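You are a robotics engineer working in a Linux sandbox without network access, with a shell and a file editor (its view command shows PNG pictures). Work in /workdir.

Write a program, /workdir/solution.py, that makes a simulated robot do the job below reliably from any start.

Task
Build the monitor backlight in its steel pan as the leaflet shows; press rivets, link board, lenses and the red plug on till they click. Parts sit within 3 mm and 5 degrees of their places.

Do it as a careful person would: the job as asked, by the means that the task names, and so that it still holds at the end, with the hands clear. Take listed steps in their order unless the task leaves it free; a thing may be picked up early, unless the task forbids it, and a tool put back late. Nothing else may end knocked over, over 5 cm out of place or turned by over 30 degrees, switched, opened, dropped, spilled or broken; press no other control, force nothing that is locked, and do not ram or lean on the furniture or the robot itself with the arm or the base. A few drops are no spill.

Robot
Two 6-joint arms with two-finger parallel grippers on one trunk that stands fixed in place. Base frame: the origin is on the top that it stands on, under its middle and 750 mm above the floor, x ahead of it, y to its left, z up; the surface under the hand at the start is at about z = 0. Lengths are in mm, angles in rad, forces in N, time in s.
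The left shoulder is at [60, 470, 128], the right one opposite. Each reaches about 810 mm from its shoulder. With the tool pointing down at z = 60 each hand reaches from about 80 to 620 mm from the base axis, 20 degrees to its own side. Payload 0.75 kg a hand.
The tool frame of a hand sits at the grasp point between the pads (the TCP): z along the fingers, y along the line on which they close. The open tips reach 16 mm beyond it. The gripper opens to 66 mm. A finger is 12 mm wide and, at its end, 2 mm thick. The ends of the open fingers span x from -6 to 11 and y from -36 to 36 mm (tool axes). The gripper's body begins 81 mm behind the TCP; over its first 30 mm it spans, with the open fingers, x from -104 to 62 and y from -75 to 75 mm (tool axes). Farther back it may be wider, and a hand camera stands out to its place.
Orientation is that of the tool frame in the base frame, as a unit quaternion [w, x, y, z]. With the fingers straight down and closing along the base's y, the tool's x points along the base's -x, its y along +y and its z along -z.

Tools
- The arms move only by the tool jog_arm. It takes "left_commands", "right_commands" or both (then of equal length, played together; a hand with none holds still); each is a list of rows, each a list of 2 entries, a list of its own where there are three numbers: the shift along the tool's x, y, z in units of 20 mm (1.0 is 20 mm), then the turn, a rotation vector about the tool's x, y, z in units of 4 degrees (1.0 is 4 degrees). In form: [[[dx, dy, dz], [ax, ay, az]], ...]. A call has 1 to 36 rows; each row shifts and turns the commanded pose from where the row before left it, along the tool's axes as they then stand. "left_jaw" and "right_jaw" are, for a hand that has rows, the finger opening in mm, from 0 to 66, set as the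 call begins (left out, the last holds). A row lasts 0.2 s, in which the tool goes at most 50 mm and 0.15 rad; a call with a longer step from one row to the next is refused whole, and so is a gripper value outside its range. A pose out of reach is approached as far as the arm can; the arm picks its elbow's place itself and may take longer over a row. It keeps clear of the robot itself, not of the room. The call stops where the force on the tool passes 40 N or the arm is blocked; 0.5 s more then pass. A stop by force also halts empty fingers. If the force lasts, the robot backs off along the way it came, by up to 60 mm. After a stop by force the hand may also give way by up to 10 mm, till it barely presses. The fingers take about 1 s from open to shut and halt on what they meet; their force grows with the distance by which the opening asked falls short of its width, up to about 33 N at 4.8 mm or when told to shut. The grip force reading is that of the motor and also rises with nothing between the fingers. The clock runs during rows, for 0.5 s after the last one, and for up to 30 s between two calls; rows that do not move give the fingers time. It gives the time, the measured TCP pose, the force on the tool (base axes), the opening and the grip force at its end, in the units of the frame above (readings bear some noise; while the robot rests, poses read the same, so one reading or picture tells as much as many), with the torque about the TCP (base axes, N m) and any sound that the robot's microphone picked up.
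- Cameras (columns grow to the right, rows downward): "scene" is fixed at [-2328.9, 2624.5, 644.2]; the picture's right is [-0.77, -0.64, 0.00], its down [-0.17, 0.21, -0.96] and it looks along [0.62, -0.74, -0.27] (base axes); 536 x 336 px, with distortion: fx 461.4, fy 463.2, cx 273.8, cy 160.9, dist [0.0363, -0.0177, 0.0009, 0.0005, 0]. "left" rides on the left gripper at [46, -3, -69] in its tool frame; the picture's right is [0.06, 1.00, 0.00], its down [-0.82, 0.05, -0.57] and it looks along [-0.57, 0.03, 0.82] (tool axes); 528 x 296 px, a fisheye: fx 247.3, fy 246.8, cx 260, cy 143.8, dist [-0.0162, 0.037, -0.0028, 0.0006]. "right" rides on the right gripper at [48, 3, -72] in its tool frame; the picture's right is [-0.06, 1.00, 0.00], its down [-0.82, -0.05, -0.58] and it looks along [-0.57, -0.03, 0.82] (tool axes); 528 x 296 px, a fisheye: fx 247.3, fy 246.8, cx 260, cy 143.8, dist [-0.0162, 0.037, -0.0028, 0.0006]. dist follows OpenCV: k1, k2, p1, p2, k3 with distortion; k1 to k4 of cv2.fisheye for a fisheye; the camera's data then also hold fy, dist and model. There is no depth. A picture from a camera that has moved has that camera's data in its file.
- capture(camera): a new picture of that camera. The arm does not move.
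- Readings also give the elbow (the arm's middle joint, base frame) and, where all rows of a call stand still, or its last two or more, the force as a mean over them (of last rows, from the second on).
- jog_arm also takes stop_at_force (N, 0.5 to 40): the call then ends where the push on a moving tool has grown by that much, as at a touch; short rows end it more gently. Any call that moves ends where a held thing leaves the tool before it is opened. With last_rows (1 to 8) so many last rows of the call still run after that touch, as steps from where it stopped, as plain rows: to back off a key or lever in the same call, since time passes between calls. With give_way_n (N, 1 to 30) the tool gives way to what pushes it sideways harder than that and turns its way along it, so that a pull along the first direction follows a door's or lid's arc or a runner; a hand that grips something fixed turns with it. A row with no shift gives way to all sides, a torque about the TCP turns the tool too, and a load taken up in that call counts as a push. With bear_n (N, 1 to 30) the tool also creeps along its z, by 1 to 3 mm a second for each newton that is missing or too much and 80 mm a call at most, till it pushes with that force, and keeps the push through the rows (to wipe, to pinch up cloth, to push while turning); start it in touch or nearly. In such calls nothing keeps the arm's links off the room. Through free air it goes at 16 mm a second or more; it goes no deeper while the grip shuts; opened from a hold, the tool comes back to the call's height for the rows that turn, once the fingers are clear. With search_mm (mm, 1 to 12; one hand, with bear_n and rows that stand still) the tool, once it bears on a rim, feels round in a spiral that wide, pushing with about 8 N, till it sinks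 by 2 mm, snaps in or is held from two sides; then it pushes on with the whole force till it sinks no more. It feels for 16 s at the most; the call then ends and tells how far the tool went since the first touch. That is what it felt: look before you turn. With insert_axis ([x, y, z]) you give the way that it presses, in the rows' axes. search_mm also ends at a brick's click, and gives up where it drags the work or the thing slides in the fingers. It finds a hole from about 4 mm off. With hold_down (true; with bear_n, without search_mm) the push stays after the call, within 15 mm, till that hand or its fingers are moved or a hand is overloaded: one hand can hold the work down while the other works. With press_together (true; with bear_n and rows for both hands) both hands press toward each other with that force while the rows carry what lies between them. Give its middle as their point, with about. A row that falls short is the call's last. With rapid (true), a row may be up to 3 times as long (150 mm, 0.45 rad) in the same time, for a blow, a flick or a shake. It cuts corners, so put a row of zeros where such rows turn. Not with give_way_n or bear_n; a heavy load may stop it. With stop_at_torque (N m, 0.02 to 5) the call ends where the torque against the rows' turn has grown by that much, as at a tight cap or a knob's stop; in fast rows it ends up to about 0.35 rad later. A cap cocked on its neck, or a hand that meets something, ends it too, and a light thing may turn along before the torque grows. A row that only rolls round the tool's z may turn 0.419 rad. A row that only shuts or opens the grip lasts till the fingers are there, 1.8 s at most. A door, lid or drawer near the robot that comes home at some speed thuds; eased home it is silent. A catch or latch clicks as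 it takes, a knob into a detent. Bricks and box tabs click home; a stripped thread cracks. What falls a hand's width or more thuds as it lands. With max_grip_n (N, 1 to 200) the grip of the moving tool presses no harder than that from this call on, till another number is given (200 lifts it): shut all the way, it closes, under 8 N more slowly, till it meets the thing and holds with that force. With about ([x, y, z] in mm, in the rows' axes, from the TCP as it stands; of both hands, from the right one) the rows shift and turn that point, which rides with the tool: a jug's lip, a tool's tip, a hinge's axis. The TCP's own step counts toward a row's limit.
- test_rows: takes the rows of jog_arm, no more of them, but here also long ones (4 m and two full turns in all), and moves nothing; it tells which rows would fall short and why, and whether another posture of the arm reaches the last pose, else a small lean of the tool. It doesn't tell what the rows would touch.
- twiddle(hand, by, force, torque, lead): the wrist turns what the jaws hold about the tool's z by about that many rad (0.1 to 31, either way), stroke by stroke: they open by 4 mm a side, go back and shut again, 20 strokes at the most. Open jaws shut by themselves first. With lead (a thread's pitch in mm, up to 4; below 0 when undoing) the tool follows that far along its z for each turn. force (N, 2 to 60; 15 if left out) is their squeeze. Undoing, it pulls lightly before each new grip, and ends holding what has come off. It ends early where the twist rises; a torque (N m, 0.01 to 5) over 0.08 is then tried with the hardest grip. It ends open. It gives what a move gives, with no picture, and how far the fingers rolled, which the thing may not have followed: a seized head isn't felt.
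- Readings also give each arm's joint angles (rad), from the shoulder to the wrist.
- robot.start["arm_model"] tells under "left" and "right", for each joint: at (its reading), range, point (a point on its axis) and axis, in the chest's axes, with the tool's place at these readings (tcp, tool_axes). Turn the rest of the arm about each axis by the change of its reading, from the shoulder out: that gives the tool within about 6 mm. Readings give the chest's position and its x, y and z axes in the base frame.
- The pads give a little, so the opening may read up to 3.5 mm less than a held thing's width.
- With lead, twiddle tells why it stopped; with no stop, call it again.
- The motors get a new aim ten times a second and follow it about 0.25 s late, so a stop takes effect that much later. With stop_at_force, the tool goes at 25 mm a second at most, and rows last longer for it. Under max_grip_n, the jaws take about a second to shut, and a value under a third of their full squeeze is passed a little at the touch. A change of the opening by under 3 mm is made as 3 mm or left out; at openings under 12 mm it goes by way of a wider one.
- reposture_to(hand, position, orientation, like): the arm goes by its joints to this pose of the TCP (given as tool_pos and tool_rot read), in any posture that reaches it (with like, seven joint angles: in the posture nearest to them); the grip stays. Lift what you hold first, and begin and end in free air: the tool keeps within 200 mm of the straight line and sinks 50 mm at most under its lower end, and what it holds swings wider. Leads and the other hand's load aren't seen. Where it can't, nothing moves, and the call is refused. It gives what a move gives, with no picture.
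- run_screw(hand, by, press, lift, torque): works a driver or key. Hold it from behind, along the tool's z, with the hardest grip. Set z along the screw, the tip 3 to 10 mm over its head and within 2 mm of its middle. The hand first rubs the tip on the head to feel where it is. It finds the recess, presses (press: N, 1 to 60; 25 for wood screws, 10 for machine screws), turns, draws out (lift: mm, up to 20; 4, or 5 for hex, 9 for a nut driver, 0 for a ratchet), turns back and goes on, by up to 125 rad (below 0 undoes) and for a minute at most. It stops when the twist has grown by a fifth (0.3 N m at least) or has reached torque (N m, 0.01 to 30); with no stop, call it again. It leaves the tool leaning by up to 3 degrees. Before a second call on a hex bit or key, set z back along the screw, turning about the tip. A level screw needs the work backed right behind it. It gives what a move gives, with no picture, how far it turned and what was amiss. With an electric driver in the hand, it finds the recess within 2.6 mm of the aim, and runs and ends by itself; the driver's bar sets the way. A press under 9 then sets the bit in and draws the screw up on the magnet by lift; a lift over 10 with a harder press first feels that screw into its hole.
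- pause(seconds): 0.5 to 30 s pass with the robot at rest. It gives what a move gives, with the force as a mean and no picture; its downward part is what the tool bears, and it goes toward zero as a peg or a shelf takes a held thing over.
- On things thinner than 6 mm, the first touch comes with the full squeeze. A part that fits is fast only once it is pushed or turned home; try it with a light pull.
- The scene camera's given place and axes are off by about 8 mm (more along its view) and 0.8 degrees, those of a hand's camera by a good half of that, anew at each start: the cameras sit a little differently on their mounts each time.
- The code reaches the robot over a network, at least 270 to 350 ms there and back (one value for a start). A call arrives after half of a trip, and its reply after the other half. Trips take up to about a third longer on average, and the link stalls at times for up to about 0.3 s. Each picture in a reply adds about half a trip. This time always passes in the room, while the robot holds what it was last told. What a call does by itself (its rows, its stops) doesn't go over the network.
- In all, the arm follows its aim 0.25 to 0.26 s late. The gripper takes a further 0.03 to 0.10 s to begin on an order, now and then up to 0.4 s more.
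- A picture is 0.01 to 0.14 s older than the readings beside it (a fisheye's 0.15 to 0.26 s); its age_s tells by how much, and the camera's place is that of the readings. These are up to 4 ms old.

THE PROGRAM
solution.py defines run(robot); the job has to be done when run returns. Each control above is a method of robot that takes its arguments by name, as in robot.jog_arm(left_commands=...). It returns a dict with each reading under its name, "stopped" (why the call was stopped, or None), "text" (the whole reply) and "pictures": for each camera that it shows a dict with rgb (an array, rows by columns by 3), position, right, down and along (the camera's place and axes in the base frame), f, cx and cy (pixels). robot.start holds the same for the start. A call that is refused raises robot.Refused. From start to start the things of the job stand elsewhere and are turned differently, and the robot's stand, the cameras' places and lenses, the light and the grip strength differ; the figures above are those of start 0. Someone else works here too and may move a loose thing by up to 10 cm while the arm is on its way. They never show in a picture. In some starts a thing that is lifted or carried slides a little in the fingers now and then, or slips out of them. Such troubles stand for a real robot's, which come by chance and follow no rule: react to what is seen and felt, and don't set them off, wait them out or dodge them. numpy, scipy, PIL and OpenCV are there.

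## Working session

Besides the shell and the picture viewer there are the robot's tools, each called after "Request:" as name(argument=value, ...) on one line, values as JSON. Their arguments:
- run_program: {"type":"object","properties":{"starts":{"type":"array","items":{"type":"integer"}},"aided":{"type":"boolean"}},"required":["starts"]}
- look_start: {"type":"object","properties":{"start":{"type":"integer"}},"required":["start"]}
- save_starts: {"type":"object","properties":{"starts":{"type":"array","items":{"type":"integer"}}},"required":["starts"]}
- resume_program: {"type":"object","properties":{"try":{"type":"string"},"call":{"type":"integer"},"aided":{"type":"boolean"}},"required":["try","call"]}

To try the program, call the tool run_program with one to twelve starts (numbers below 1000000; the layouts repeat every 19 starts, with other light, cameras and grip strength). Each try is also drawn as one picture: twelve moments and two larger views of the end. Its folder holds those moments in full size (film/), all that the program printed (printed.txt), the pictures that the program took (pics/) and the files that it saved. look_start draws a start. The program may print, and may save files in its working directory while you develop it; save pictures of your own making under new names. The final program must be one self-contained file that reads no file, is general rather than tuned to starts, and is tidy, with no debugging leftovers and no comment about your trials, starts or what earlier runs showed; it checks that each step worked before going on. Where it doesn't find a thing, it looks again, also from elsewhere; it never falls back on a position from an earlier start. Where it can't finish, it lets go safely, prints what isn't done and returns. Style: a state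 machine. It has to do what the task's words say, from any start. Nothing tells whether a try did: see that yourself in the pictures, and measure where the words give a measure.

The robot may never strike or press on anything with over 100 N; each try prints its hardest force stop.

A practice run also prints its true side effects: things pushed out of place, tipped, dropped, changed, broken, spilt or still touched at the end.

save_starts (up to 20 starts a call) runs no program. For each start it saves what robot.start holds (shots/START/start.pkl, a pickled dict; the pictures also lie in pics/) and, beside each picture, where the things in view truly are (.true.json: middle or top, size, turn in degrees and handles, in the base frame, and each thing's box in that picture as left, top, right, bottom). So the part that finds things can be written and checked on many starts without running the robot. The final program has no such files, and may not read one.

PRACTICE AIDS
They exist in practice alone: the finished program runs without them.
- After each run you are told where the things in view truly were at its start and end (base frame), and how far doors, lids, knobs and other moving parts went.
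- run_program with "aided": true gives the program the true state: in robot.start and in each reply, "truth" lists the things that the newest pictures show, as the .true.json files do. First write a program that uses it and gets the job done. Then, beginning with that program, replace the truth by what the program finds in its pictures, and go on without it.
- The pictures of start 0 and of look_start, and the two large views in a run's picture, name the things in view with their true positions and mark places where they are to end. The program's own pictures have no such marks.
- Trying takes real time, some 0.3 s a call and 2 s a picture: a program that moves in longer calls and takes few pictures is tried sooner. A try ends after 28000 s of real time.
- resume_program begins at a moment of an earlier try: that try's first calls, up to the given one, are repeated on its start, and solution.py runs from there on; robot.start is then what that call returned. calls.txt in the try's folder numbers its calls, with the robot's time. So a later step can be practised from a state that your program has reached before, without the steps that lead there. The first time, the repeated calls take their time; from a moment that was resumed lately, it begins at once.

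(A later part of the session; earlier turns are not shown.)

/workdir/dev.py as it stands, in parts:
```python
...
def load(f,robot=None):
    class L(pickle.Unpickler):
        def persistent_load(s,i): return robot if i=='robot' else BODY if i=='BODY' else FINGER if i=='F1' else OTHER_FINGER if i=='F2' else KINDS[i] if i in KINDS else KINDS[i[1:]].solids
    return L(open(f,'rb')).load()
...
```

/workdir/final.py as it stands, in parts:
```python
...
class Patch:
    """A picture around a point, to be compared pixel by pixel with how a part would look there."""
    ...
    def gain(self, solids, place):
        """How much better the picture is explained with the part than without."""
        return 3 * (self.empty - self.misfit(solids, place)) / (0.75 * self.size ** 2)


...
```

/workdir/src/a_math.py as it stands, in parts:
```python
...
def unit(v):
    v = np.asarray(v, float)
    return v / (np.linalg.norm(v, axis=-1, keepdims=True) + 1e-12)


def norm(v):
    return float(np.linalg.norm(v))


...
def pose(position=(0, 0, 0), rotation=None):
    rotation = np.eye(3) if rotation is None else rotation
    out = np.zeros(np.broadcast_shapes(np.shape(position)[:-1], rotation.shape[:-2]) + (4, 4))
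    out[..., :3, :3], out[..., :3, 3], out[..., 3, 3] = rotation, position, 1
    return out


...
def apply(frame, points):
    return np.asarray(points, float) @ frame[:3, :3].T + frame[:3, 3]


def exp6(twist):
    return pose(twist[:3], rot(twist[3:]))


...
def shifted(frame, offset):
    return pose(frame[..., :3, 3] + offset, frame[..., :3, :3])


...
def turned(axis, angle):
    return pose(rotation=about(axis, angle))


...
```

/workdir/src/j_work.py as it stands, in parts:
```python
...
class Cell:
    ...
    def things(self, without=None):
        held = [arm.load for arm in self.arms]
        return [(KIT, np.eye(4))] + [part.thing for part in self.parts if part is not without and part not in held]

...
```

```bash
cd /workdir; cat t103.py; cat t100.py; ls /tmp/heldp | wc -l; cat dev.py | head -150
```

```text
from dev import *
sg=lambda P:round(np.arctan2(P[1,2],P[2,2])/DEG)
for f in sorted(glob.glob('/tmp/heldp/*.pkl')):
    job,p,c,tilt,yaw=load(f); arm=job.arm; pri=arm.tip@arm.hold; things=job.cell.things()
    if abs(arm.opening-16.8)>1 or '_126_' in f or '_112_' in f and f[-5]=='0': continue
    core=apply(pri,PLUG.core); pivot=pose(core,arm.tip[:3,:3]); across=unit(np.cross(core-p.frame[:3,3],arm.tip[:3,1]))
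    patch=Patch(p,core,PLUG.reach+9,things,True); coarse=Patch(p,core,PLUG.reach+9,things,False); T=[]; t0=time.time()
    for pitch in np.arange(-108,109,12):
        st=pivot@turned(1,pitch*DEG)@inv(pivot)@pri
        st=max((shifted(st,d*across) for d in np.arange(-6,6.1,1.5)),key=lambda q:coarse.gain(PLUG.solids,q))
        fit=Fit([p],[(PLUG.solids,st)],things,pose(apply(st,PLUG.core),arm.tip[:3,:3]),(1.5,.4,1.5,.01,.1,.02),((2,3),(1,3),(1,2)),2.0); e=fit.motion@st
        T.append((0.6*fit.support+patch.gain(PLUG.solids,e),fit.support,e,coarse.gain(PLUG.solids,e)))
    T.sort(key=merit_of,reverse=True); K=[]
    for t in T:
        if all(abs(sg(t[2])-sg(k[2]))>7 for k in K): K.append(t)
    print(f[11:-4],'T',tilt,'pri',sg(pri),(c-apply(K[0][2],PLUG.middle)).round()[1:].astype(int),*[f'| {sg(e)} {m:.2f} s{s*100:.0f} c{g:.2f}' for m,s,e,g in K[:3]])
import re,io,contextlib
from dev import *
os.makedirs('/tmp/heldp',exist_ok=True)
for d in sorted(glob.glob('/workdir/runs/03[1-9]_start*')):
    log=open(d+'/log.txt').read(); WHERE[0]=d
    first=True
    for m in re.finditer(r'^(ALIGN|GRASP) plug n=(\d+)',log,re.M):
        if m[1]=='GRASP': first=True; continue
        n=int(m[2]); f=f'/tmp/heldp/{d.split("/")[-1][:3]}_{d.split("start")[1]}_{n}_{int(first)}.pkl'; first=False
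        if os.path.exists(f) or not re.match(r'[^\n]*\n(    [^\n]*\n)*?    held',log[m.end():]): continue
        R=replies(d); cap=next(e[0] for e in R if e[0]>n and e[1]=='capture')
        robot=Spy(Replay(d,cap-1),cap-1); job,st=load(f'{d}/ck{n}_ALIGN.pkl',robot)
        for e in R:
            if n<e[0]<cap: job.cell.link.readings.update({x:v for x,v in e[3].items() if x.startswith(('left_','right_'))})
        with contextlib.redirect_stdout(io.StringIO()): p=job.cell.look(job.arm)
        T=[t for t in robot.truth if 'plug' in t['name']]
        if not T: continue
        save((job,p,np.array(T[0]['centre'])-origin(),T[0].get('tilt',0),T[0]['yaw']),f)
70
import sys; sys.path.insert(0,'/workdir/src'); sys.path.insert(0,'/workdir')
import glob,os,importlib
globals().update({k:v for k,v in vars(importlib.import_module(os.path.basename(sorted(glob.glob('/workdir/src/[a-z]_*.py'))[-1])[:-3])).items() if not k.startswith('__')})
import pickle,time,io
np.set_printoptions(suppress=True,linewidth=190,precision=2)
KINDS={k.name:k for k in (PAN,BAR,RIVET,LINK,LENS,PLUG)}; KINDS['bar']=BAR
class Spy:
    """counts and records calls, reports sounds and stops"""
    def __init__(s,robot,n=0,record=False):
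        s._r=robot; s.n=n; s.start=robot.start; s.Refused=robot.Refused; s.truth=robot.start.get('truth'); s.clock=0; s.rec=open('replies.pkl','wb') if record else None; s.events=[]
    def __getattr__(s,name):
        def f(**k):
            try: r=getattr(s._r,name)(**k)
            except s.Refused as e: print('   REFUSED',name,e); s.events.append(f'refused@{s.n}'); raise
            s.n+=1
            if name!='capture': s.clock=r.get('clock')
            if r.get('truth'): s.truth=r['truth']
            if s.rec:
                d=dict(r); d['pictures']={c:{**p,'rgb':cv2.imencode('.png',np.asarray(p['rgb']))[1]} for c,p in (r.get('pictures') or {}).items()}; pickle.dump((s.n,name,k,d),s.rec); s.rec.flush()
            ex={k:v for k,v in r.items() if not k.startswith(('left','right','chest')) and k not in('stopped','text','clock','pictures','taken','truth') and v}
            if ex or r['stopped']:
                print(f'   [call {s.n}]',r['stopped'] or '',ex or '')
                if r['stopped'] or ex!={'heard':'snap'}: s.events.append(f"{str(r['stopped'] or ex.get('heard') or ex)[:28]}@{s.n}")
            return r
        return f
@__import__("functools").lru_cache(1)
def replies(d):
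    h=open(d+'/replies.pkl','rb'); out=[]
    while True:
        try: out.append(pickle.load(h))
        except Exception: return out
class Replay:
    class Refused(Exception): pass
    def __init__(s,d,n): s.R=[e for e in replies(d) if e[0]>n]; s.start={}
    def __getattr__(s,name):
        def f(**k):
            while True:
                n,nm,_,r=s.R.pop(0)
                if nm==name: break
                print('   (replay skips',n,nm,')')
            return {**r,"pictures":{c:{**p,"rgb":cv2.imdecode(p["rgb"],1)} for c,p in r["pictures"].items()}}
        return f
class Dumper(pickle.Pickler):
    def persistent_id(s,o):
        if isinstance(o,Spy): return 'robot'
        if isinstance(o,Kind): return o.name
        if o is BODY: return 'BODY'
        if o is FINGER: return 'F1'
        if o is OTHER_FINGER: return 'F2'
        for k in KINDS.values():
            if o is k.solids: return 'S'+k.name
    def reducer_override(s,o):
        if type(o) is Picture:
            d=dict(vars(o)); d.pop('yuv'); d['rgb']=d['rgb'].astype(np.float16); return _pic,(),d,None,None,_setpic
        if type(o) is Ground:
            import zlib; return _ground,(zlib.compress(o.heights.tobytes(),1),)
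        return NotImplemented
def _pic(): return Picture.__new__(Picture)
def _setpic(p,d): p.hiding=[]; p.__dict__.update(d); p.rgb=p.rgb.astype(np.float32); p.tint(1)
def _ground(b):
    import zlib; g=Ground(); g.heights=np.frombuffer(zlib.decompress(b),np.float32).reshape(g.SIZE).copy(); return g
def save(o,f): 
    with open(f,'wb') as h: Dumper(h).dump(o)
def load(f,robot=None):
    class L(pickle.Unpickler):
        def persistent_load(s,i): return robot if i=='robot' else BODY if i=='BODY' else FINGER if i=='F1' else OTHER_FINGER if i=='F2' else KINDS[i] if i in KINDS else KINDS[i[1:]].solids
    return L(open(f,'rb')).load()
def mark(cell,o=None):
    n=cell.link.robot.n; save(cell if o is None else o,f'at{n}.pkl'); print(f'== call {n} t={cell.link.robot.clock}')
def layout(s):
    import lay
    T=lay.things(s%19); O=np.array([t['centre'] for t in T if 'pan' in t['name']][0],float); O[2]=0
    return [(k,np.array(t['centre'])-O,t) for t in T for k,n in ((RIVET,'rivet'),(LINK,'link'),(LENS,'lens'),(PLUG,'plug')) if n in t['name']]
def show(arm,tag='',ref=None):
    t=arm.tip; print(tag,(t[:3,3]-(0 if ref is None else ref[:3,3])).round(2),'w',arm.opening,'F',arm.reading('wrist_force'))
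def crop(p,centre,half=40,scale=6,gain=1.0,things=None,gamma=1.0):
    u,v=p.project(np.array(centre,float)); hx,hy=(half,half) if np.isscalar(half) else half
    M=np.array([[scale,0,(hx-u)*scale],[0,scale,(hy-v)*scale]],float)
    im=cv2.warpAffine(p.rgb[...,::-1].copy(),M,(int(2*hx*scale),int(2*hy*scale)),flags=cv2.INTER_CUBIC)
    im=np.clip(255*(np.clip(im*gain,0,255)/255)**gamma,0,255).astype(np.uint8)
    if things:
        pts=edge_points(p,things,4/scale)[0]; eye=p.frame[:3,3]
        near=cast(eye,unit(pts-eye),list(things)+p.riders())[0]; pts=pts[near*(np.linalg.norm(pts-eye,axis=1)-.6)<1]
        for x,y in p.project(pts)@M[:,:2].T+M[:,2]:
            if 0<=x<im.shape[1]-1 and 0<=y<im.shape[0]-1: im[int(round(y)),int(round(x))]=(0,255,0)
    return im
def grid(ims,cols,out='/workdir/v/a.png'):
    ims=list(ims)
    while len(ims)%cols: ims.append(ims[0]*0)
    cv2.imwrite(out,np.vstack([np.hstack(ims[i:i+cols]) for i in range(0,len(ims),cols)]))
def ortho(p,z,xs,ys,scale=5,gamma=.8,things=None):
    X,Y=np.meshgrid(np.arange(xs[1],xs[0],-1/scale),np.arange(ys[1],ys[0],-1/scale),indexing='ij')
    px=p.project(np.stack([X,Y,0*X+z],-1)); im=p.sample(px,p.rgb)[...,::-1]*p.inside(px)[...,None]
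    im=np.ascontiguousarray(np.clip(255*(np.clip(im,0,255)/255)**gamma,0,255).astype(np.uint8))
    for y in np.arange(np.ceil(ys[0]/10)*10,ys[1],10):
        u=int((ys[1]-y)*scale); cv2.line(im,(u,0),(u,8),(0,0,255)); cv2.putText(im,str(int(y)),(u-10,20),0,.35,(0,0,255))
    return im
WHERE=[None]
def start_number(): return int((WHERE[0] or os.getcwd()).split('start')[-1].split('_')[0])
def origin():
    import lay
    return np.array([t['centre'] for t in lay.things(start_number()%19) if 'pan' in t['name']][0],float)*[1,1,0]
def true_of(c,part,near=None):
    """(true middle - believed middle, true tilt, true yaw) from the newest picture's truth"""
    word={'link board':'link','light bar':'bar'}.get(part.kind.name,part.kind.name); near=part.middle if near is None else near
    T=[t for t in c.link.robot.truth or [] if word in t['name'] and 'centre' in t]
    if not T: return None
    t=min(T,key=lambda t:norm(t['centre']-origin()-near)); return t['centre']-origin()-near,t.get('tilt'),t.get('yaw')
def surveys():
    fs=glob.glob('/workdir/runs/019_start*/at41.pkl')+glob.glob('/workdir/runs/020_start*/at41.pkl')+glob.glob('/workdir/runs/027_start*/at41.pkl')
    return sorted(((int(f.split('start')[1].split('/')[0]),f) for f in fs),key=lambda e:e[0]%19)
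_layout=layout
def layout(s):
    extra={9:[(LENS,np.array([106,-106,12.]),{'yaw':0}),(RIVET,np.array([94,-66,13.]),{'yaw':48})],10:[(LENS,np.array([104,-34,12.]),{'yaw':0})],15:[(RIVET,np.array([141,-118,13.]),{'yaw':13})],16:[(RIVET,np.array([95,-102,13.]),{'yaw':-9})]}
    return _layout(s)+extra.get(s%19,[])

import functools
@functools.lru_cache(None)
def _origin(s):
    import lay
    return np.array([t['centre'] for t in lay.things(s%19) if 'pan' in t['name']][0],float)*[1,1,0]
def origin(): return _origin(start_number())
SHORT=dict(CALIBRATE='',SURVEY='S',CHOOSE='',INSPECT='i',GRASP='g',LAY='L',ALIGN='a',FIT='f',PUSH='u',LINE_UP='~',CHECK='c',PRESS='P',AUDIT='A',RECOVER='R',GIVE_UP='X',FINISH='.')
TRAIL=[]
def hook(saving=True,until=None):
    for st in State:
        def wrapped(job,st=st,f=getattr(Job,st.name.lower())):
            r=job.cell.link.robot; t0=time.process_time()
            if until and until(job,st): raise SystemExit
            if saving and st not in (State.CALIBRATE,State.SURVEY,State.CHOOSE): save((job,st),f'ck{r.n}_{st.name}.pkl')
            print(f"{st.name} {job.part.kind.name if job.part and st not in (State.CHOOSE,State.SURVEY) else ''} n={r.n} t={r.clock}",flush=True); TRAIL.append(SHORT[st.name])
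            out=f(job)
            if st is State.CHOOSE and out is State.INSPECT: TRAIL.append(' '+{BAR:'B',RIVET:'R',LINK:'K',LENS:'L',PLUG:'P'}[job.part.kind]+':')
            if st in (State.INSPECT,State.ALIGN,State.CHECK) and job.part:
                p=job.part; e=true_of(job.cell,p); print('    belief',p.middle.round(1),'tilt',round(np.arccos(np.clip(p.place[2,2],-1,1))/DEG),'truth',e and e[0].round(1),e and e[1],f'cpu {time.process_time()-t0:.1f}')
            if st is State.SURVEY: print('    parts',*[f"{p.kind.name[:4]}({p.middle[0]:.0f},{p.middle[1]:.0f})" for p in job.cell.parts if not p.seated],f'cpu {time.process_time()-t0:.1f}')
            return out
        setattr(Job,st.name.lower(),wrapped)
    _missed=Search.missed
    def missed(s,o): TRAIL.append('-'); return _missed(s,o)
    Search.missed=missed
def harness(robot,ck=None,until=None,skip=()):
    import traceback
    out=sys.stdout; sys.stdout=open('log.txt','w'); t0=time.time(); err=''
    robot=Spy(robot,int(os.path.basename(ck)[2:].split('_')[0]) if ck else 0,True); hook(True,until)
    try:
        if ck: job,st=load(ck,robot); job.run(st)
        else: job=Job(robot); job.seats[:]=[s for s in job.seats if s.kind not in skip]; job.run()
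    except SystemExit: pass
    except Exception: err=traceback.format_exc(); print(err)
```

```bash
cd /workdir; cat src/i_find.py
```

```text
from h_plan import *
# ---------------------------------------------------------------- finding parts in pictures

TO_HUE = np.array([[0.33, 0.42, 0.25], [-1.0, 1.0, 0.0], [-0.5, -0.5, 1.0]])     # brightness, green, blue
LOOKS = {   # paint, how far its brightness and its hue may stray, and the length and width that it covers
    BAR: ("white", 0.2, 0.05, 196, 14), RIVET: ("black", 0.25, 0.06, 9, 9), LINK: ("green", 0.45, 0.2, 86, 10),
    LENS: ("lens", 0.25, 0.04, 13, 13), PLUG: ("red", 0.45, 0.25, 11, 11),
}
HOLDERS = {RIVET: [pose((*spot, HOLDER_TOP)) for spot in RIVET_HOLDERS],
           PLUG: [pose((*PLUG_HOLDER, HOLDER_TOP), about(2, np.pi / 2))]}
NEARBY = 24.0           # how far from its last known place a close look finds a part


def hues(rgb):
    return np.log(np.maximum(rgb, 0) + 12) @ TO_HUE.T


def stencil(length, width, turn, step):
    """Weights that average over an oblong, or over a disc if it is as wide as long."""
    x = np.arange(-int(length / 2 / step) - 1, int(length / 2 / step) + 2) * step
    along, across = x[:, None] * np.cos(turn) + x * np.sin(turn), x * np.cos(turn) - x[:, None] * np.sin(turn)
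    inside = (length / 2 - np.hypot(along, across) if length == width
              else np.minimum(length / 2 - np.abs(along), width / 2 - np.abs(across)))
    weights = np.clip(inside / step + 0.5, 0, 1)
    return weights / weights.sum()


class Traces:
    """How much each spot of the table looks like each kind of part, rather than like what is known to be there."""
    STEP = 2.0

    def __init__(self, pictures, things, floor):
        self.pictures, self.things, self.ground = pictures, things, Ground(things)
        xs, ys = np.arange(-250, 251, self.STEP), np.arange(-530, 361, self.STEP)
        self.points = np.stack(np.broadcast_arrays(xs[:, None], ys, 0.0), -1)
        self.open = (floor.height(self.points) < 25) & (self.ground.height(self.points, 4) < 24.5)
        self.points[..., 2] = np.minimum(self.ground.height(self.points), 10.5) + 5
        self.weight = np.zeros(self.open.shape, np.float32)
        self.votes = {kind: np.zeros_like(self.weight) for kind in LOOKS}
        for picture in pictures:
            self.add(picture, things)

    def add(self, picture, things):
        to, pixels = self.points - picture.frame[:3, 3], picture.project(self.points)
        distance = np.linalg.norm(to, axis=-1)
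        steepness = -to[..., 2] / distance
        seen = picture.inside(pixels, 4) & (steepness > 0.55) & (distance < 380) & self.open
        paint, normal = np.zeros(seen.shape, np.uint8), np.zeros(to.shape) + EZ
        _, _, paint[seen], normal[seen] = cast(picture.frame[:3, 3], unit(to[seen]), things + picture.riders())
        up = normal[..., 2]
        seen &= cv2.dilate(np.uint8(paint == PAINT_NAMES.index("finger")), np.ones((5, 5))) == 0
        seen &= (paint != PAINT_NAMES.index("steel")) | (up > 0.5)          # the pan's walls are mirrors
        if not seen.any():
            return
        colour = hues(picture.sample(pixels, picture.rgb))
        known = hues(PAINT_RGB[paint] * (0.6 + 0.4 * np.clip(up, 0, 1))[..., None])
        light = np.median((colour - known)[seen], 0)
        for number in np.unique(paint[seen]):
            mine = seen & (paint == number)
            if mine.sum() > 1500:
                known[mine] += np.median((colour - known)[mine], 0) - light
        uneven = np.where(seen[..., None], colour - known - light, np.indices(seen.shape).sum(0)[..., None] % 2 * 2 - 1)
        colour -= light + (cv2.medianBlur(np.uint8(np.clip(uneven * 150 + 128.5, 0, 255)), 25) - 128.0) / 150
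        low, high = (f(known, np.ones((3, 3))) for f in (cv2.erode, cv2.dilate))
        strange = np.sum(((colour - np.clip(colour, low, high)) / (0.15, 0.03, 0.04)) ** 2, -1)
        weight = seen * steepness ** 2 * (200 / np.maximum(distance, 150)) ** 2
        self.weight += weight
        for kind, (name, shade, tinge, _, _) in LOOKS.items():
            unlike = np.sum(((colour - hues(np.array(PAINTS[name][:3]))) / (shade, tinge, 1.5 * tinge)) ** 2, -1)
            self.votes[kind] += weight * np.clip((np.minimum(strange, 14) - unlike) / 6, 0, 1)

    def peaks(self, kind, most, around):
        """The likeliest places of this kind of part, as (score, middle, heading of its length)."""
        length, width = LOOKS[kind][3:]
        turns = np.arange(36) * np.pi / 36 if length > width else [0.0]
        share = self.votes[kind] / (self.weight + 0.1)
        scores = np.array([cv2.filter2D(share, -1, stencil(length, width, turn, self.STEP)) for turn in turns])
        if kind is RIVET:                       # unlike a shadow, it has nothing as dark around it
            wide, narrow = (cv2.filter2D(share, -1, stencil(size, size, 0, self.STEP)) for size in (34, 20))
            scores -= 3.06 * wide - 1.06 * narrow
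        best, found = scores.max(0), []
        if around is not None:
            best = best * (np.linalg.norm((self.points - around)[..., :2], axis=-1) < NEARBY)
        for _ in range(most):
            cell = np.unravel_index(best.argmax(), best.shape)
            turn, to = turns[scores[(slice(None), *cell)].argmax()], self.points - self.points[cell]
            top = (best > 0.93 * best[cell]) & (np.linalg.norm(to, axis=-1) < 6)
            found.append((best[cell], self.points[top].mean(0) if top.any() else self.points[cell], turn))
            along, across, _ = np.moveaxis(np.abs(to @ about(2, turn)), -1, 0)
            best = np.where((along < length + 2) & (across < width + 2 + 0.1 * length), 0, best)
        return found

    def sightings(self, kind, most, sockets, last=None):
        """Poses that such a part may have, as (merit, pose).

        It may lie loose or stand in one of the sockets. With its last known pose, only what is near that counts.
        """
        around = None if last is None else apply(last, kind.middle)
        leads = [(middle, heading, []) for score, middle, heading in self.peaks(kind, most, around) if score > 0.25]
        expected = [place for place in sockets if last is None or norm(apply(place, kind.middle) - around) < NEARBY]
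        for place in expected + ([] if last is None else [last]):
            middle = apply(place, kind.core)
            near = [known for spot, _, known in leads if norm((spot - middle)[:2]) < 7]
            if near:
                near[0].append(place)
            else:
                leads.append((middle, np.arctan2(*place[1::-1, int(kind is BAR)]), [place]))
        found = []
        for middle, heading, known in leads:
            views = best_views(self.pictures, middle, 3)
            for end in middle + np.outer((-90, 90), about(2, heading)[:, 0]) if kind is BAR else ():
                views += [view for view in best_views(self.pictures, end, 1) if view not in views]
            if views:
                merit, place = Locator(kind, views, self.things, self.ground, expected).best(middle, heading, known)
                found.append((merit, place))
                note("seen", kind.name, apply(place, kind.middle), merit, place[:3, 2])
        return found


class Locator:
    """Finds how a part lies, on the ground or in one of the sockets."""

    def __init__(self, kind, views, things, ground, sockets):
        self.kind, self.views, self.things, self.ground, self.sockets = kind, views, things, ground, sockets
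        self.patches = []

    def best(self, middle, heading, known):
        """The merit and pose of the best fit near a point; known poses are tried as well."""
        kind, tried = self.kind, []
        for fine, count, steps in ((False, 5, (2.0, 1.0)), (True, 8, (1.4,)), (True, 8, (0.8,))):
            self.patches = [Patch(view, middle, kind.reach + 7, self.things, fine) for view in self.views]
            guesses = known + [place for _, place in tried] + guesses_for(kind, middle, heading, self.ground)
            tried = distinct(kind, [self.rated(guess) for guess in guesses], count)
            if not fine and tried[0][0] < 0.2 and kind is not BAR:      # a bar is hardly lighter than the pan
                return tried[0]
            tried = distinct(kind, [self.climb(gain, place, steps) for gain, place in tried], 5)
            middle = apply(tried[0][1], kind.core)
        over = pose(kind.core, about(0, np.pi)) @ pose(-kind.core)
        tried += [self.rated(self.rested(place @ over)) for _, place in tried[:2] if kind is not BAR]
        return max((self.judged(self.climb(gain, place, (0.5,))[1]) for gain, place in tried), key=merit_of)

    def socketed(self, place):
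        return place[2, 2] > 0.75 and any(norm(place[:3, 3] - s[:3, 3]) < 2 + self.kind.engaged for s in self.sockets)

    def rested(self, place):
        return place if self.socketed(place) else grounded(self.kind, place, self.ground)

    def rated(self, place):
        return np.mean([patch.gain(self.kind.solids, place) for patch in self.patches]), place

    def climb(self, gain, place, steps):
        """Shifts and turns the part step by step for as long as that explains the pictures better."""
        kind = self.kind
        for step in steps:
            for axis in (0, 1, 2, 3, 4, 5)[:5 + bool(kind.turns)]:
                for way in (step, -step) if axis != 2 or self.socketed(place) else ():
                    before = gain
                    for _ in range(3):
                        turn = pose(kind.core, about(axis % 3, 1.3 * way / kind.reach)) @ pose(-kind.core)
                        tried = self.rated(self.rested(place @ turn if axis > 2 else shifted(place, way * np.eye(3)[axis])))
                        if tried[0] <= gain:
                            break
                        gain, place = tried
                    if gain > before:
                        break
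        return gain, place

    def judged(self, place):
        """The merit of a pose after fitting its edges, and that pose."""
        kind = self.kind
        if kind.reach > 20:
            place, _ = refine(kind, place, self.views, self.things, (3, 3, 1, 0.1, 0.1, 0.25), ((2, 5), (1, 3)), 120)
        place, fit = refine(kind, place, self.views, self.things)
        points, amiss = apply(place, kind.points), 0.0
        if not self.socketed(place):
            hovers, sunk = self.ground.gap(points, 2), -self.ground.gap(points, -2)
            topples = apply(grounded(kind, place, self.ground) - dropped(kind, place, self.ground), kind.middle)[2]
            amiss = 0.2 * np.clip(max(hovers, sunk) - 1, 0, 3) + 0.06 * np.clip(topples - 0.3, 0, 2) * (kind is not PLUG)
        return 0.6 * fit.support + self.rated(place)[0] - amiss, place


def alike(kind, place, other):
    """Whether a part looks much the same in two poses."""
    between = place[:3, :3].T @ other[:3, :3]
    heading = between[0, 0] if kind is BAR else abs(between[0, 0]) if kind.turns else 1
    return min(heading, between[2, 2]) > 0.97 and norm((place - other)[:3, 3]) < 2.5


def distinct(kind, rated, count):
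    """The best of these rated poses, leaving out those that are much like a better one."""
    kept = []
    for merit, place in sorted(rated, key=merit_of, reverse=True):
        if len(kept) < count and not any(alike(kind, place, other) for _, other in kept):
            kept.append((merit, place))
    return kept


def grounded(kind, place, ground):
    return shifted(place, -ground.gap(apply(place, kind.points), 0) * EZ)


def dropped(kind, place, ground):
    """The pose lowered onto the ground, and tipped as far as that lets it sink."""
    middle = apply(place, kind.middle)
    tips = np.array([0, 1, 2, 3.5, 5, 7, 10, 14, 18, 23, 28, 32, 36, 40, 44]) * DEG
    ways = about(2, np.arange(8) * np.pi / 4)[:, None]
    turns = (ways @ about(0, tips) @ np.swapaxes(ways, -1, -2)).reshape(-1, 3, 3)
    places = pose(middle, turns) @ pose(-middle) @ place
    gaps = ground.gap(spread_out(places, kind.points), 0)
    best = np.argmax(gaps - 1.5 * np.tile(tips, 8))
    return shifted(places[best], -gaps[best] * EZ)


def guesses_for(kind, middle, heading, ground):
    """The ways in which a part may lie with its bulk about here. A long part needs the heading of its length."""
    if kind.reach < 20:
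        turns = [about(2, heading) @ about(0, tilt * DEG) @ about(2, roll)
                 for tilt, count in ((0, 1), (30, 6), (60, 10), (90, 12), (120, 10), (150, 6), (180, 1))
                 for heading in np.arange(count) * 2 * np.pi / count
                 for roll in np.arange(6 if kind.turns else 1) * np.pi / 6]
        return [grounded(kind, pose(middle, turn) @ pose(-kind.core), ground) for turn in turns]
    along = np.array([np.cos(heading), np.sin(heading), 0])
    return [dropped(kind, pose(middle + slide * along, about(2, heading + turn - (kind is BAR) * np.pi / 2)) @ rest, ground)
            for rest in kind.rests for turn in (0, np.pi) for slide in ((-8, 0, 8) if kind is BAR else (0,))]


def refine(kind, place, pictures, others, sigma=(1.5, 1.5, 0.7, 0.05, 0.05, 0.1), stages=((1, 3), (1, 2)), most=300):
    """The pose near this one that fits the pictures best, and that fit."""
    fit = Fit(pictures, [(kind.solids, place)], others, pose(apply(place, kind.middle)), sigma, stages, 2.5, most)
    return fit.motion @ place, fit


def confirm(kind, place, pictures, others, sigma):
    """The merit of a part that is expected about here, and its pose."""
    pictures = shown(kind, pictures)
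    place, fit = refine(kind, place, pictures, others, sigma)
    gains = [Patch(p, apply(place, kind.core), kind.reach + 7, others, True).gain(kind.solids, place) for p in pictures]
    note("confirm", fit.support, fit.count, np.mean(gains), fit.twist[:3])
    return 0.6 * fit.support + np.mean(gains), place


def shown(kind, pictures):
    """The pictures as they show this kind of part best."""
    return pictures if kind is PLUG else [picture.without_cord() for picture in pictures]


def best_views(pictures, point, count):
    """The pictures that show a point best."""
    rated = []
    for picture in pictures:
        around, eye = point + 9 * np.r_[np.eye(3)[:2], -np.eye(3)[:2]], picture.frame[:3, 3]
        if picture.inside(picture.project(around), 6).all() and not cast(eye, unit(around - eye), picture.riders())[0].any():
            rated.append(((eye - point)[2] ** 0.5 / norm(eye - point) ** 1.5, len(rated), picture))
    return [picture for _, _, picture in sorted(rated, reverse=True)[:count]]


def cord_near(part, pictures):
    """The ground that the cord makes around another part: all that is red in every picture."""
    xs, ys = (np.arange(-40, 41) + round(part.middle[k]) for k in (0, 1))
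    cord = CordNearby()
    for z in np.arange(2.0, 36, 2):
        points = np.stack(np.broadcast_arrays(xs[:, None], ys, z), -1)
        pixels = [picture.project(points) for picture in pictures]
        red = np.all([is_red(p.sample(at, p.rgb)) & p.inside(at) for p, at in zip(pictures, pixels)], 0)
        cells = np.clip(points[red, :2].astype(int) - cord.CORNER, 0, cord.SIZE - 1)
        cord.heights[cells[:, 0], cells[:, 1]] = z
    return cord


def cord_signs(picture, plug):
    """For each pixel how much it speaks for or against the cord; nothing where the fingers or the plug are."""
    pixels = picture.grid(3)
    flat = pixels.reshape(-1, 2)
    hidden = cast(picture.frame[:3, 3], picture.rays(flat), picture.riders() + [(PLUG.solids[:1], plug)])[0] > 0
    clear = np.uint8(picture.inside(flat) & ~hidden).reshape(pixels.shape[:2])
    clear = cv2.erode(cv2.resize(clear, picture.size.tolist(), interpolation=cv2.INTER_NEAREST), np.ones((3, 3)))
    red = np.log((picture.rgb[..., 0] + 12) / (picture.rgb[..., 1] + 12))
    red = cv2.dilate(red, cv2.getStructuringElement(cv2.MORPH_CROSS, (3, 3)))
    return np.float32(clear * np.clip((red - 0.45) / 0.4, -1, 1))


def trace_cord(plug, pictures, ground, beam=500):
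    """Follows the cord step by step from either end of the plug to the pan, keeping the likeliest ways.

    Gives the plug's pose with its x toward the cord, and the cord.
    """
    signs = [cord_signs(picture, plug) for picture in pictures]
    bends = np.array([(0, angle * np.cos(t), angle * np.sin(t)) for angle, count in ((0, 1), (10, 6), (21, 8), (34, 10))
                      for t in np.arange(count) * 2 * np.pi / count]) * DEG
    turns, ends = np.array([rot(bend) for bend in bends]), plug @ turned(2, np.array([0, np.pi]))
    paths, frames, scores, sides = spread_out(ends, ROOT[None]), ends[:, :3, :3], np.zeros(2), np.arange(2)
    for left in range(CORD_STEPS)[::-1]:
        frames = frames[:, None] @ turns
        points = paths[:, None, -1] + CORD_STEP * frames[..., 0]
        seen = np.array([picture.sample(picture.project(points), sign) for picture, sign in zip(pictures, signs)])
        scores = (scores[:, None] + np.minimum(np.maximum(seen, 0).sum(0), 1.3) + np.minimum(seen, 0).sum(0)
                  - 2.5 * np.sum(bends ** 2, 1) - np.clip(ground.height(points, -2) + 1 - points[..., 2], 0, 5))
        short = np.linalg.norm(points - OUTLET - min(left, 3) * CORD_STEP * EX, axis=-1) - max(left - 3, 0) * CORD_STEP
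        best = np.argsort(0.3 * np.maximum(short - 4, 0) - scores, None)[:4 * beam]
        parents, points, frames = best // len(turns), points.reshape(-1, 3)[best], frames.reshape(-1, 3, 3)[best]
        kept = np.sort(np.unique(np.c_[points / 1.5, 3 * frames[..., 0]].round(), axis=0, return_index=True)[1])[:beam]
        parents, frames, scores = parents[kept], frames[kept], scores.ravel()[best[kept]]
        paths, sides = np.concatenate([paths[parents], points[kept, None]], 1), sides[parents]
        scores -= 3 * (np.linalg.norm(paths[:, :-5] - paths[:, -1:], axis=-1).min(1, initial=9) < 3)
    note("cord", sides[0], scores[0], norm(paths[0, -1] - OUTLET))
    return ends[sides[0]], Cord(paths[0])
```

```bash
cd /workdir; cat > t104.py <<'E'
from dev import *
import contextlib
sg=lambda P:round(np.arctan2(P[1,2],P[2,2])/DEG)
for f in sorted(glob.glob('/tmp/heldp/*.pkl')):
    job,p,c,tilt,yaw=load(f); arm=job.arm; pri=arm.tip@arm.hold; things=job.cell.things()
    if abs(arm.opening-16.8)>1 or '_126_' in f or '_112_' in f and f[-5]=='0': continue
    core=apply(pri,PLUG.core); pivot=pose(core,arm.tip[:3,:3]); across=unit(np.cross(core-p.frame[:3,3],arm.tip[:3,1]))
    patch=Patch(p,core,PLUG.reach+9,things,True); coarse=Patch(p,core,PLUG.reach+9,things,False); T=[]; t0=time.time()
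    pv=arm.tip@pose((0,0,-1.5)); N=[]
    for x, z, pitch in ((0, 0, 0), (2.5, 1.3, 0), (-2.5, -1.3, 0), (0, 3, 0), (0, 0, 4), (0, 0, -4)):
        start = pv @ exp6(np.array([x, 0, z, 0, pitch * .05, 0.0])) @ inv(pv) @ pri
        fit = Fit([p], [(PLUG.solids, start)], things, pv, (0.6, 0.4, 0.45, 0.01, .05, 0.02),((2, 4), (1, 3), (1, 2)), 2.0)
        N.append((0.6*fit.support+patch.gain(PLUG.solids,fit.motion@start),fit.support,fit.motion@start))
    for pitch in np.arange(-108,109,12):
        st=pivot@turned(1,pitch*DEG)@inv(pivot)@pri
        st=max((shifted(st,d*across) for d in np.arange(-6,6.1,1.5)),key=lambda q:coarse.gain(PLUG.solids,q))
        fit=Fit([p],[(PLUG.solids,st)],things,pose(apply(st,PLUG.core),arm.tip[:3,:3]),(1.5,.4,1.5,.01,.1,.02),((2,3),(1,3),(1,2)),2.0); e=fit.motion@st
        T.append((0.6*fit.support+patch.gain(PLUG.solids,e),fit.support,e))
    far=[t for t in T if abs(sg(t[2])-sg(pri))>17]; near=[t for t in T if abs(sg(t[2])-sg(pri))<=17]
    n1=max(N,key=merit_of)
    o=lambda t:f'| {sg(t[2])} {t[0]:.2f} s{t[1]*100:.0f} e{norm(c-apply(t[2],PLUG.middle)):.1f}'
    print(f[11:-4],'T',tilt,'pri',sg(pri),f'e{norm(c-apply(pri,PLUG.middle)):.1f}',o(N[0]),o(n1),o(max(near,key=merit_of)) if near else '',o(max(far,key=merit_of)))
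E
time python3 t104.py
```

```text
031_100_965_1 T 1 pri 0 e3.4 | 0 1.37 s88 e2.5 | 0 1.37 s88 e2.5 | 0 1.34 s85 e2.4 | -94 1.26 s84 e6.7
031_100_985_0 T 2 pri 0 e0.7 | -1 1.26 s71 e0.5 | -1 1.26 s71 e0.5 | -1 1.28 s73 e1.8 | -93 1.21 s76 e5.0
031_101_574_1 T 2 pri -1 e0.6 | 2 1.40 s86 e0.5 | 2 1.40 s86 e0.5 | 2 1.40 s86 e0.8 | -72 1.30 s82 e2.6
031_102_563_1 T 1 pri 0 e0.5 | -4 1.44 s84 e0.4 | -2 1.47 s83 e0.6 | -4 1.44 s84 e0.7 | -82 1.48 s74 e3.3
031_103_755_1 T 1 pri -1 e1.1 | 2 0.83 s83 e1.0 | -2 1.02 s90 e0.4 | -8 1.07 s98 e2.4 | -81 0.71 s74 e3.7
031_106_518_1 T 3 pri -1 e1.6 | 1 0.85 s84 e1.2 | -11 0.98 s99 e2.1 | -6 1.00 s92 e1.8 | -91 0.64 s64 e6.5
031_106_602_1 T 1 pri 0 e0.2 | -1 1.55 s88 e0.3 | -1 1.55 s88 e0.3 | 2 1.55 s88 e0.9 | -77 1.52 s84 e4.7
031_107_764_1 T 5 pri -1 e1.1 | 9 1.54 s90 e0.4 | 2 1.55 s86 e1.3 | 9 1.52 s88 e0.4 | -84 1.56 s82 e5.3
031_95_749_1 T 6 pri 0 e1.9 | 2 0.72 s75 e1.5 | -2 0.74 s73 e2.1 | 2 0.71 s73 e1.8 | 41 0.63 s49 e4.0
031_95_849_0 T 1 pri 0 e0.8 | 1 0.71 s75 e0.6 | -2 0.77 s85 e1.7 | -10 0.31 s40 e1.8 | 85 0.71 s66 e3.1
031_95_923_0 T 4 pri 0 e1.2 | 0 0.72 s68 e0.7 | -3 0.86 s88 e1.5 | -8 0.39 s41 e2.5 | 84 0.67 s57 e6.0
031_95_992_0 T 3 pri 0 e1.0 | -1 0.75 s70 e0.7 | -4 0.81 s83 e2.0 | 12 0.38 s30 e7.3 | 69 0.70 s54 e4.9
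031_96_624_1 T 0 pri 0 e1.4 | 1 0.93 s92 e0.8 | -5 1.04 s90 e1.3 | -10 1.05 s99 e2.2 | -89 0.86 s82 e4.8
031_97_604_1 T 2 pri 0 e1.9 | -1 1.18 s95 e1.7 | -6 1.21 s90 e1.6 | -1 1.18 s95 e1.7 | -89 0.85 s60 e5.3
031_98_526_1 T 1 pri 0 e0.8 | 0 1.51 s85 e0.3 | 0 1.51 s85 e0.3 | 0 1.51 s86 e0.6 | -77 1.42 s86 e4.4
031_99_580_1 T 2 pri 0 e1.1 | -1 1.19 s94 e1.1 | -5 1.29 s99 e0.9 | -1 1.19 s93 e1.1 | -18 1.04 s96 e2.8
032_108_495_1 T 1 pri 0 e1.5 | -1 1.02 s90 e1.0 | -3 1.08 s95 e0.8 | -1 1.02 s90 e0.9 | -82 0.71 s76 e4.1
032_109_617_1 T 1 pri 0 e1.4 | -7 1.33 s69 e1.1 | -1 1.53 s86 e0.4 | 2 1.50 s82 e0.3 | -79 1.38 s61 e3.1
032_109_659_0 T 15 pri 0 e4.3 | 4 1.55 s78 e2.1 | 4 1.55 s78 e2.1 | -13 1.70 s80 e1.0 | -83 1.52 s83 e1.7
032_109_673_0 T 1 pri 0 e3.1 | 2 1.16 s62 e2.2 | 1 1.23 s69 e1.8 | 2 1.36 s88 e2.1 | -91 1.23 s78 e4.4
032_109_694_0 T 7 pri 0 e3.2 | -3 1.40 s82 e1.3 | -3 1.42 s85 e1.0 | -3 1.42 s87 e0.9 | -82 1.20 s78 e3.0
032_110_570_1 T 1 pri 0 e0.9 | -6 1.31 s83 e0.9 | -2 1.39 s82 e1.0 | 9 1.39 s81 e1.2 | -78 1.39 s79 e5.6
032_111_534_1 T 3 pri 0 e0.9 | -3 0.99 s99 e0.9 | -3 0.99 s99 e0.9 | -11 0.94 s96 e2.0 | -89 0.67 s66 e3.7
032_112_735_1 T 5 pri 0 e1.0 | 7 0.84 s82 e0.7 | 7 0.84 s83 e0.9 | 7 0.86 s85 e0.9 | 18 0.71 s73 e1.8
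032_112_959_1 T 3 pri 0 e1.9 | -9 1.18 s72 e2.3 | -1 1.24 s78 e2.9 | -1 1.17 s77 e3.4 | 75 1.12 s65 e6.0
032_113_627_1 T 7 pri 0 e3.5 | -1 2.04 s77 e1.8 | -3 2.25 s96 e0.8 | -9 2.26 s93 e1.1 | 83 2.06 s92 e5.0
032_114_795_1 T 32 pri 0 e4.6 | 0 0.12 s47 e4.5 | 1 0.48 s31 e5.1 | -13 1.30 s65 e2.5 | -35 1.54 s89 e1.3
032_114_831_1 T 101 pri -1 e6.1 | -2 1.18 s77 e6.9 | -2 1.18 s77 e6.9 | -17 1.20 s67 e4.8 | -102 1.33 s68 e1.6
032_119_542_1 T 1 pri 0 e0.6 | 1 1.33 s84 e0.6 | 1 1.33 s84 e0.6 | 1 1.32 s81 e1.0 | -92 1.26 s78 e4.1
032_119_579_1 T 5 pri 0 e1.2 | 5 1.22 s73 e1.6 | 5 1.22 s73 e1.6 | 5 1.22 s74 e1.6 | 49 1.15 s63 e4.5
032_122_496_1 T 3 pri -1 e1.6 | 8 0.58 s74 e1.9 | -3 0.95 s98 e0.5 | -4 0.93 s96 e1.4 | -99 0.57 s66 e5.2
032_122_571_1 T 2 pri 0 e0.9 | -4 1.41 s93 e1.1 | -4 1.41 s93 e1.1 | -2 1.34 s89 e0.7 | -84 1.14 s80 e3.6
032_123_501_1 T 1 pri -1 e1.4 | 1 1.04 s97 e1.2 | -2 1.08 s90 e1.1 | -8 1.09 s93 e1.4 | -98 0.82 s63 e5.8
032_124_654_1 T 1 pri -1 e1.3 | 1 0.93 s79 e1.6 | -1 1.11 s96 e0.5 | -14 0.96 s91 e3.6 | -19 0.82 s84 e5.1
033_131_231_1 T 1 pri -1 e1.4 | 0 1.03 s94 e1.1 | -3 1.05 s88 e0.9 | 0 1.05 s96 e1.0 | -101 0.75 s70 e6.6
033_131_387_1 T 1 pri -1 e0.6 | -1 0.96 s97 e0.6 | -1 0.96 s97 e0.6 | -4 0.98 s90 e2.0 | -91 0.75 s80 e4.7
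033_133_226_1 T 26 pri 0 e4.5 | 1 0.27 s55 e3.7 | -3 0.71 s73 e3.9 | -13 0.76 s78 e2.2 | -28 0.96 s91 e1.1
033_133_259_0 T 61 pri 0 e7.8 | 1 0.52 s46 e6.6 | 1 0.59 s48 e5.4 | 7 1.33 s48 e3.3 | -60 1.84 s89 e0.9
033_133_273_0 T 72 pri 0 e8.1 | 0 0.76 s53 e6.6 | 13 1.79 s79 e4.0 | 15 1.94 s92 e4.3 | -69 2.04 s94 e0.7
033_133_287_0 T 75 pri 0 e6.1 | 2 1.04 s57 e5.2 | 9 1.80 s79 e4.2 | 13 1.87 s93 e4.1 | -72 1.99 s94 e0.9
033_133_345_1 T 4 pri 0 e2.0 | -2 0.61 s60 e1.7 | 5 0.92 s94 e0.7 | 2 0.91 s92 e0.5 | 23 0.93 s90 e2.3
033_135_228_1 T 1 pri -1 e0.6 | -1 0.90 s92 e0.3 | -7 0.96 s97 e1.3 | -1 0.90 s92 e0.3 | -99 0.67 s74 e6.2
033_136_406_1 T 2 pri 0 e1.9 | 2 0.84 s76 e1.8 | -2 1.10 s93 e1.1 | -9 0.90 s73 e3.9 | -101 0.62 s65 e8.1
033_144_204_1 T 23 pri 0 e6.5 | 3 0.56 s54 e7.1 | 1 0.62 s55 e4.5 | -9 0.87 s83 e2.6 | 21 1.03 s97 e0.9
033_144_273_0 T 38 pri 0 e6.4 | -1 0.67 s71 e6.0 | 3 0.69 s67 e6.2 | -5 0.84 s84 e2.9 | -52 0.96 s84 e4.9
033_144_335_0 T 41 pri 0 e7.4 | 1 0.52 s69 e7.2 | 0 0.60 s71 e4.9 | -3 0.65 s76 e3.4 | 38 0.93 s93 e2.0
033_144_386_0 T 44 pri 0 e7.9 | -2 0.77 s66 e7.8 | -4 0.84 s68 e5.3 | -9 0.93 s78 e4.3 | 49 1.11 s87 e1.5
033_144_591_1 T 7 pri 0 e1.8 | -5 0.97 s58 e1.6 | 4 1.45 s86 e0.8 | 4 1.41 s82 e0.5 | -81 1.44 s85 e4.2
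033_145_240_1 T 3 pri 0 e3.4 | -2 0.87 s85 e2.9 | -2 0.95 s98 e1.2 | -2 0.96 s99 e0.9 | -89 0.65 s67 e4.7
033_145_273_0 T 25 pri 0 e3.7 | 12 0.90 s60 e4.3 | -15 1.37 s86 e1.2 | -7 1.38 s92 e2.9 | -28 1.17 s79 e3.5
033_145_288_0 T 35 pri 0 e6.4 | 5 0.85 s39 e5.5 | -11 0.93 s49 e4.7 | -10 0.82 s51 e8.3 | -35 1.80 s88 e1.6
033_145_327_1 T 104 pri -1 e5.6 | 0 0.83 s74 e6.1 | -13 0.93 s83 e4.9 | -13 0.83 s83 e4.8 | -92 0.98 s86 e1.8
033_145_345_0 T 99 pri 0 e5.4 | -3 0.75 s82 e5.6 | -10 0.79 s93 e4.7 | 1 0.70 s86 e4.9 | -98 1.05 s92 e1.4
033_145_364_0 T 94 pri 0 e6.5 | 4 0.67 s90 e5.6 | 4 0.67 s90 e5.6 | -15 0.62 s93 e5.0 | -91 0.96 s94 e1.6
033_145_378_0 T 95 pri 0 e6.3 | 0 0.55 s83 e6.9 | -4 0.75 s93 e5.0 | -12 0.67 s95 e4.7 | -101 0.91 s92 e1.1
033_145_461_1 T 2 pri 0 e1.5 | 1 2.68 s89 e1.2 | 1 2.68 s89 e1.2 | 0 2.71 s91 e1.5 | 74 2.30 s62 e4.6
real	1m2.348s
user	1m1.462s
sys	0m0.223s
```

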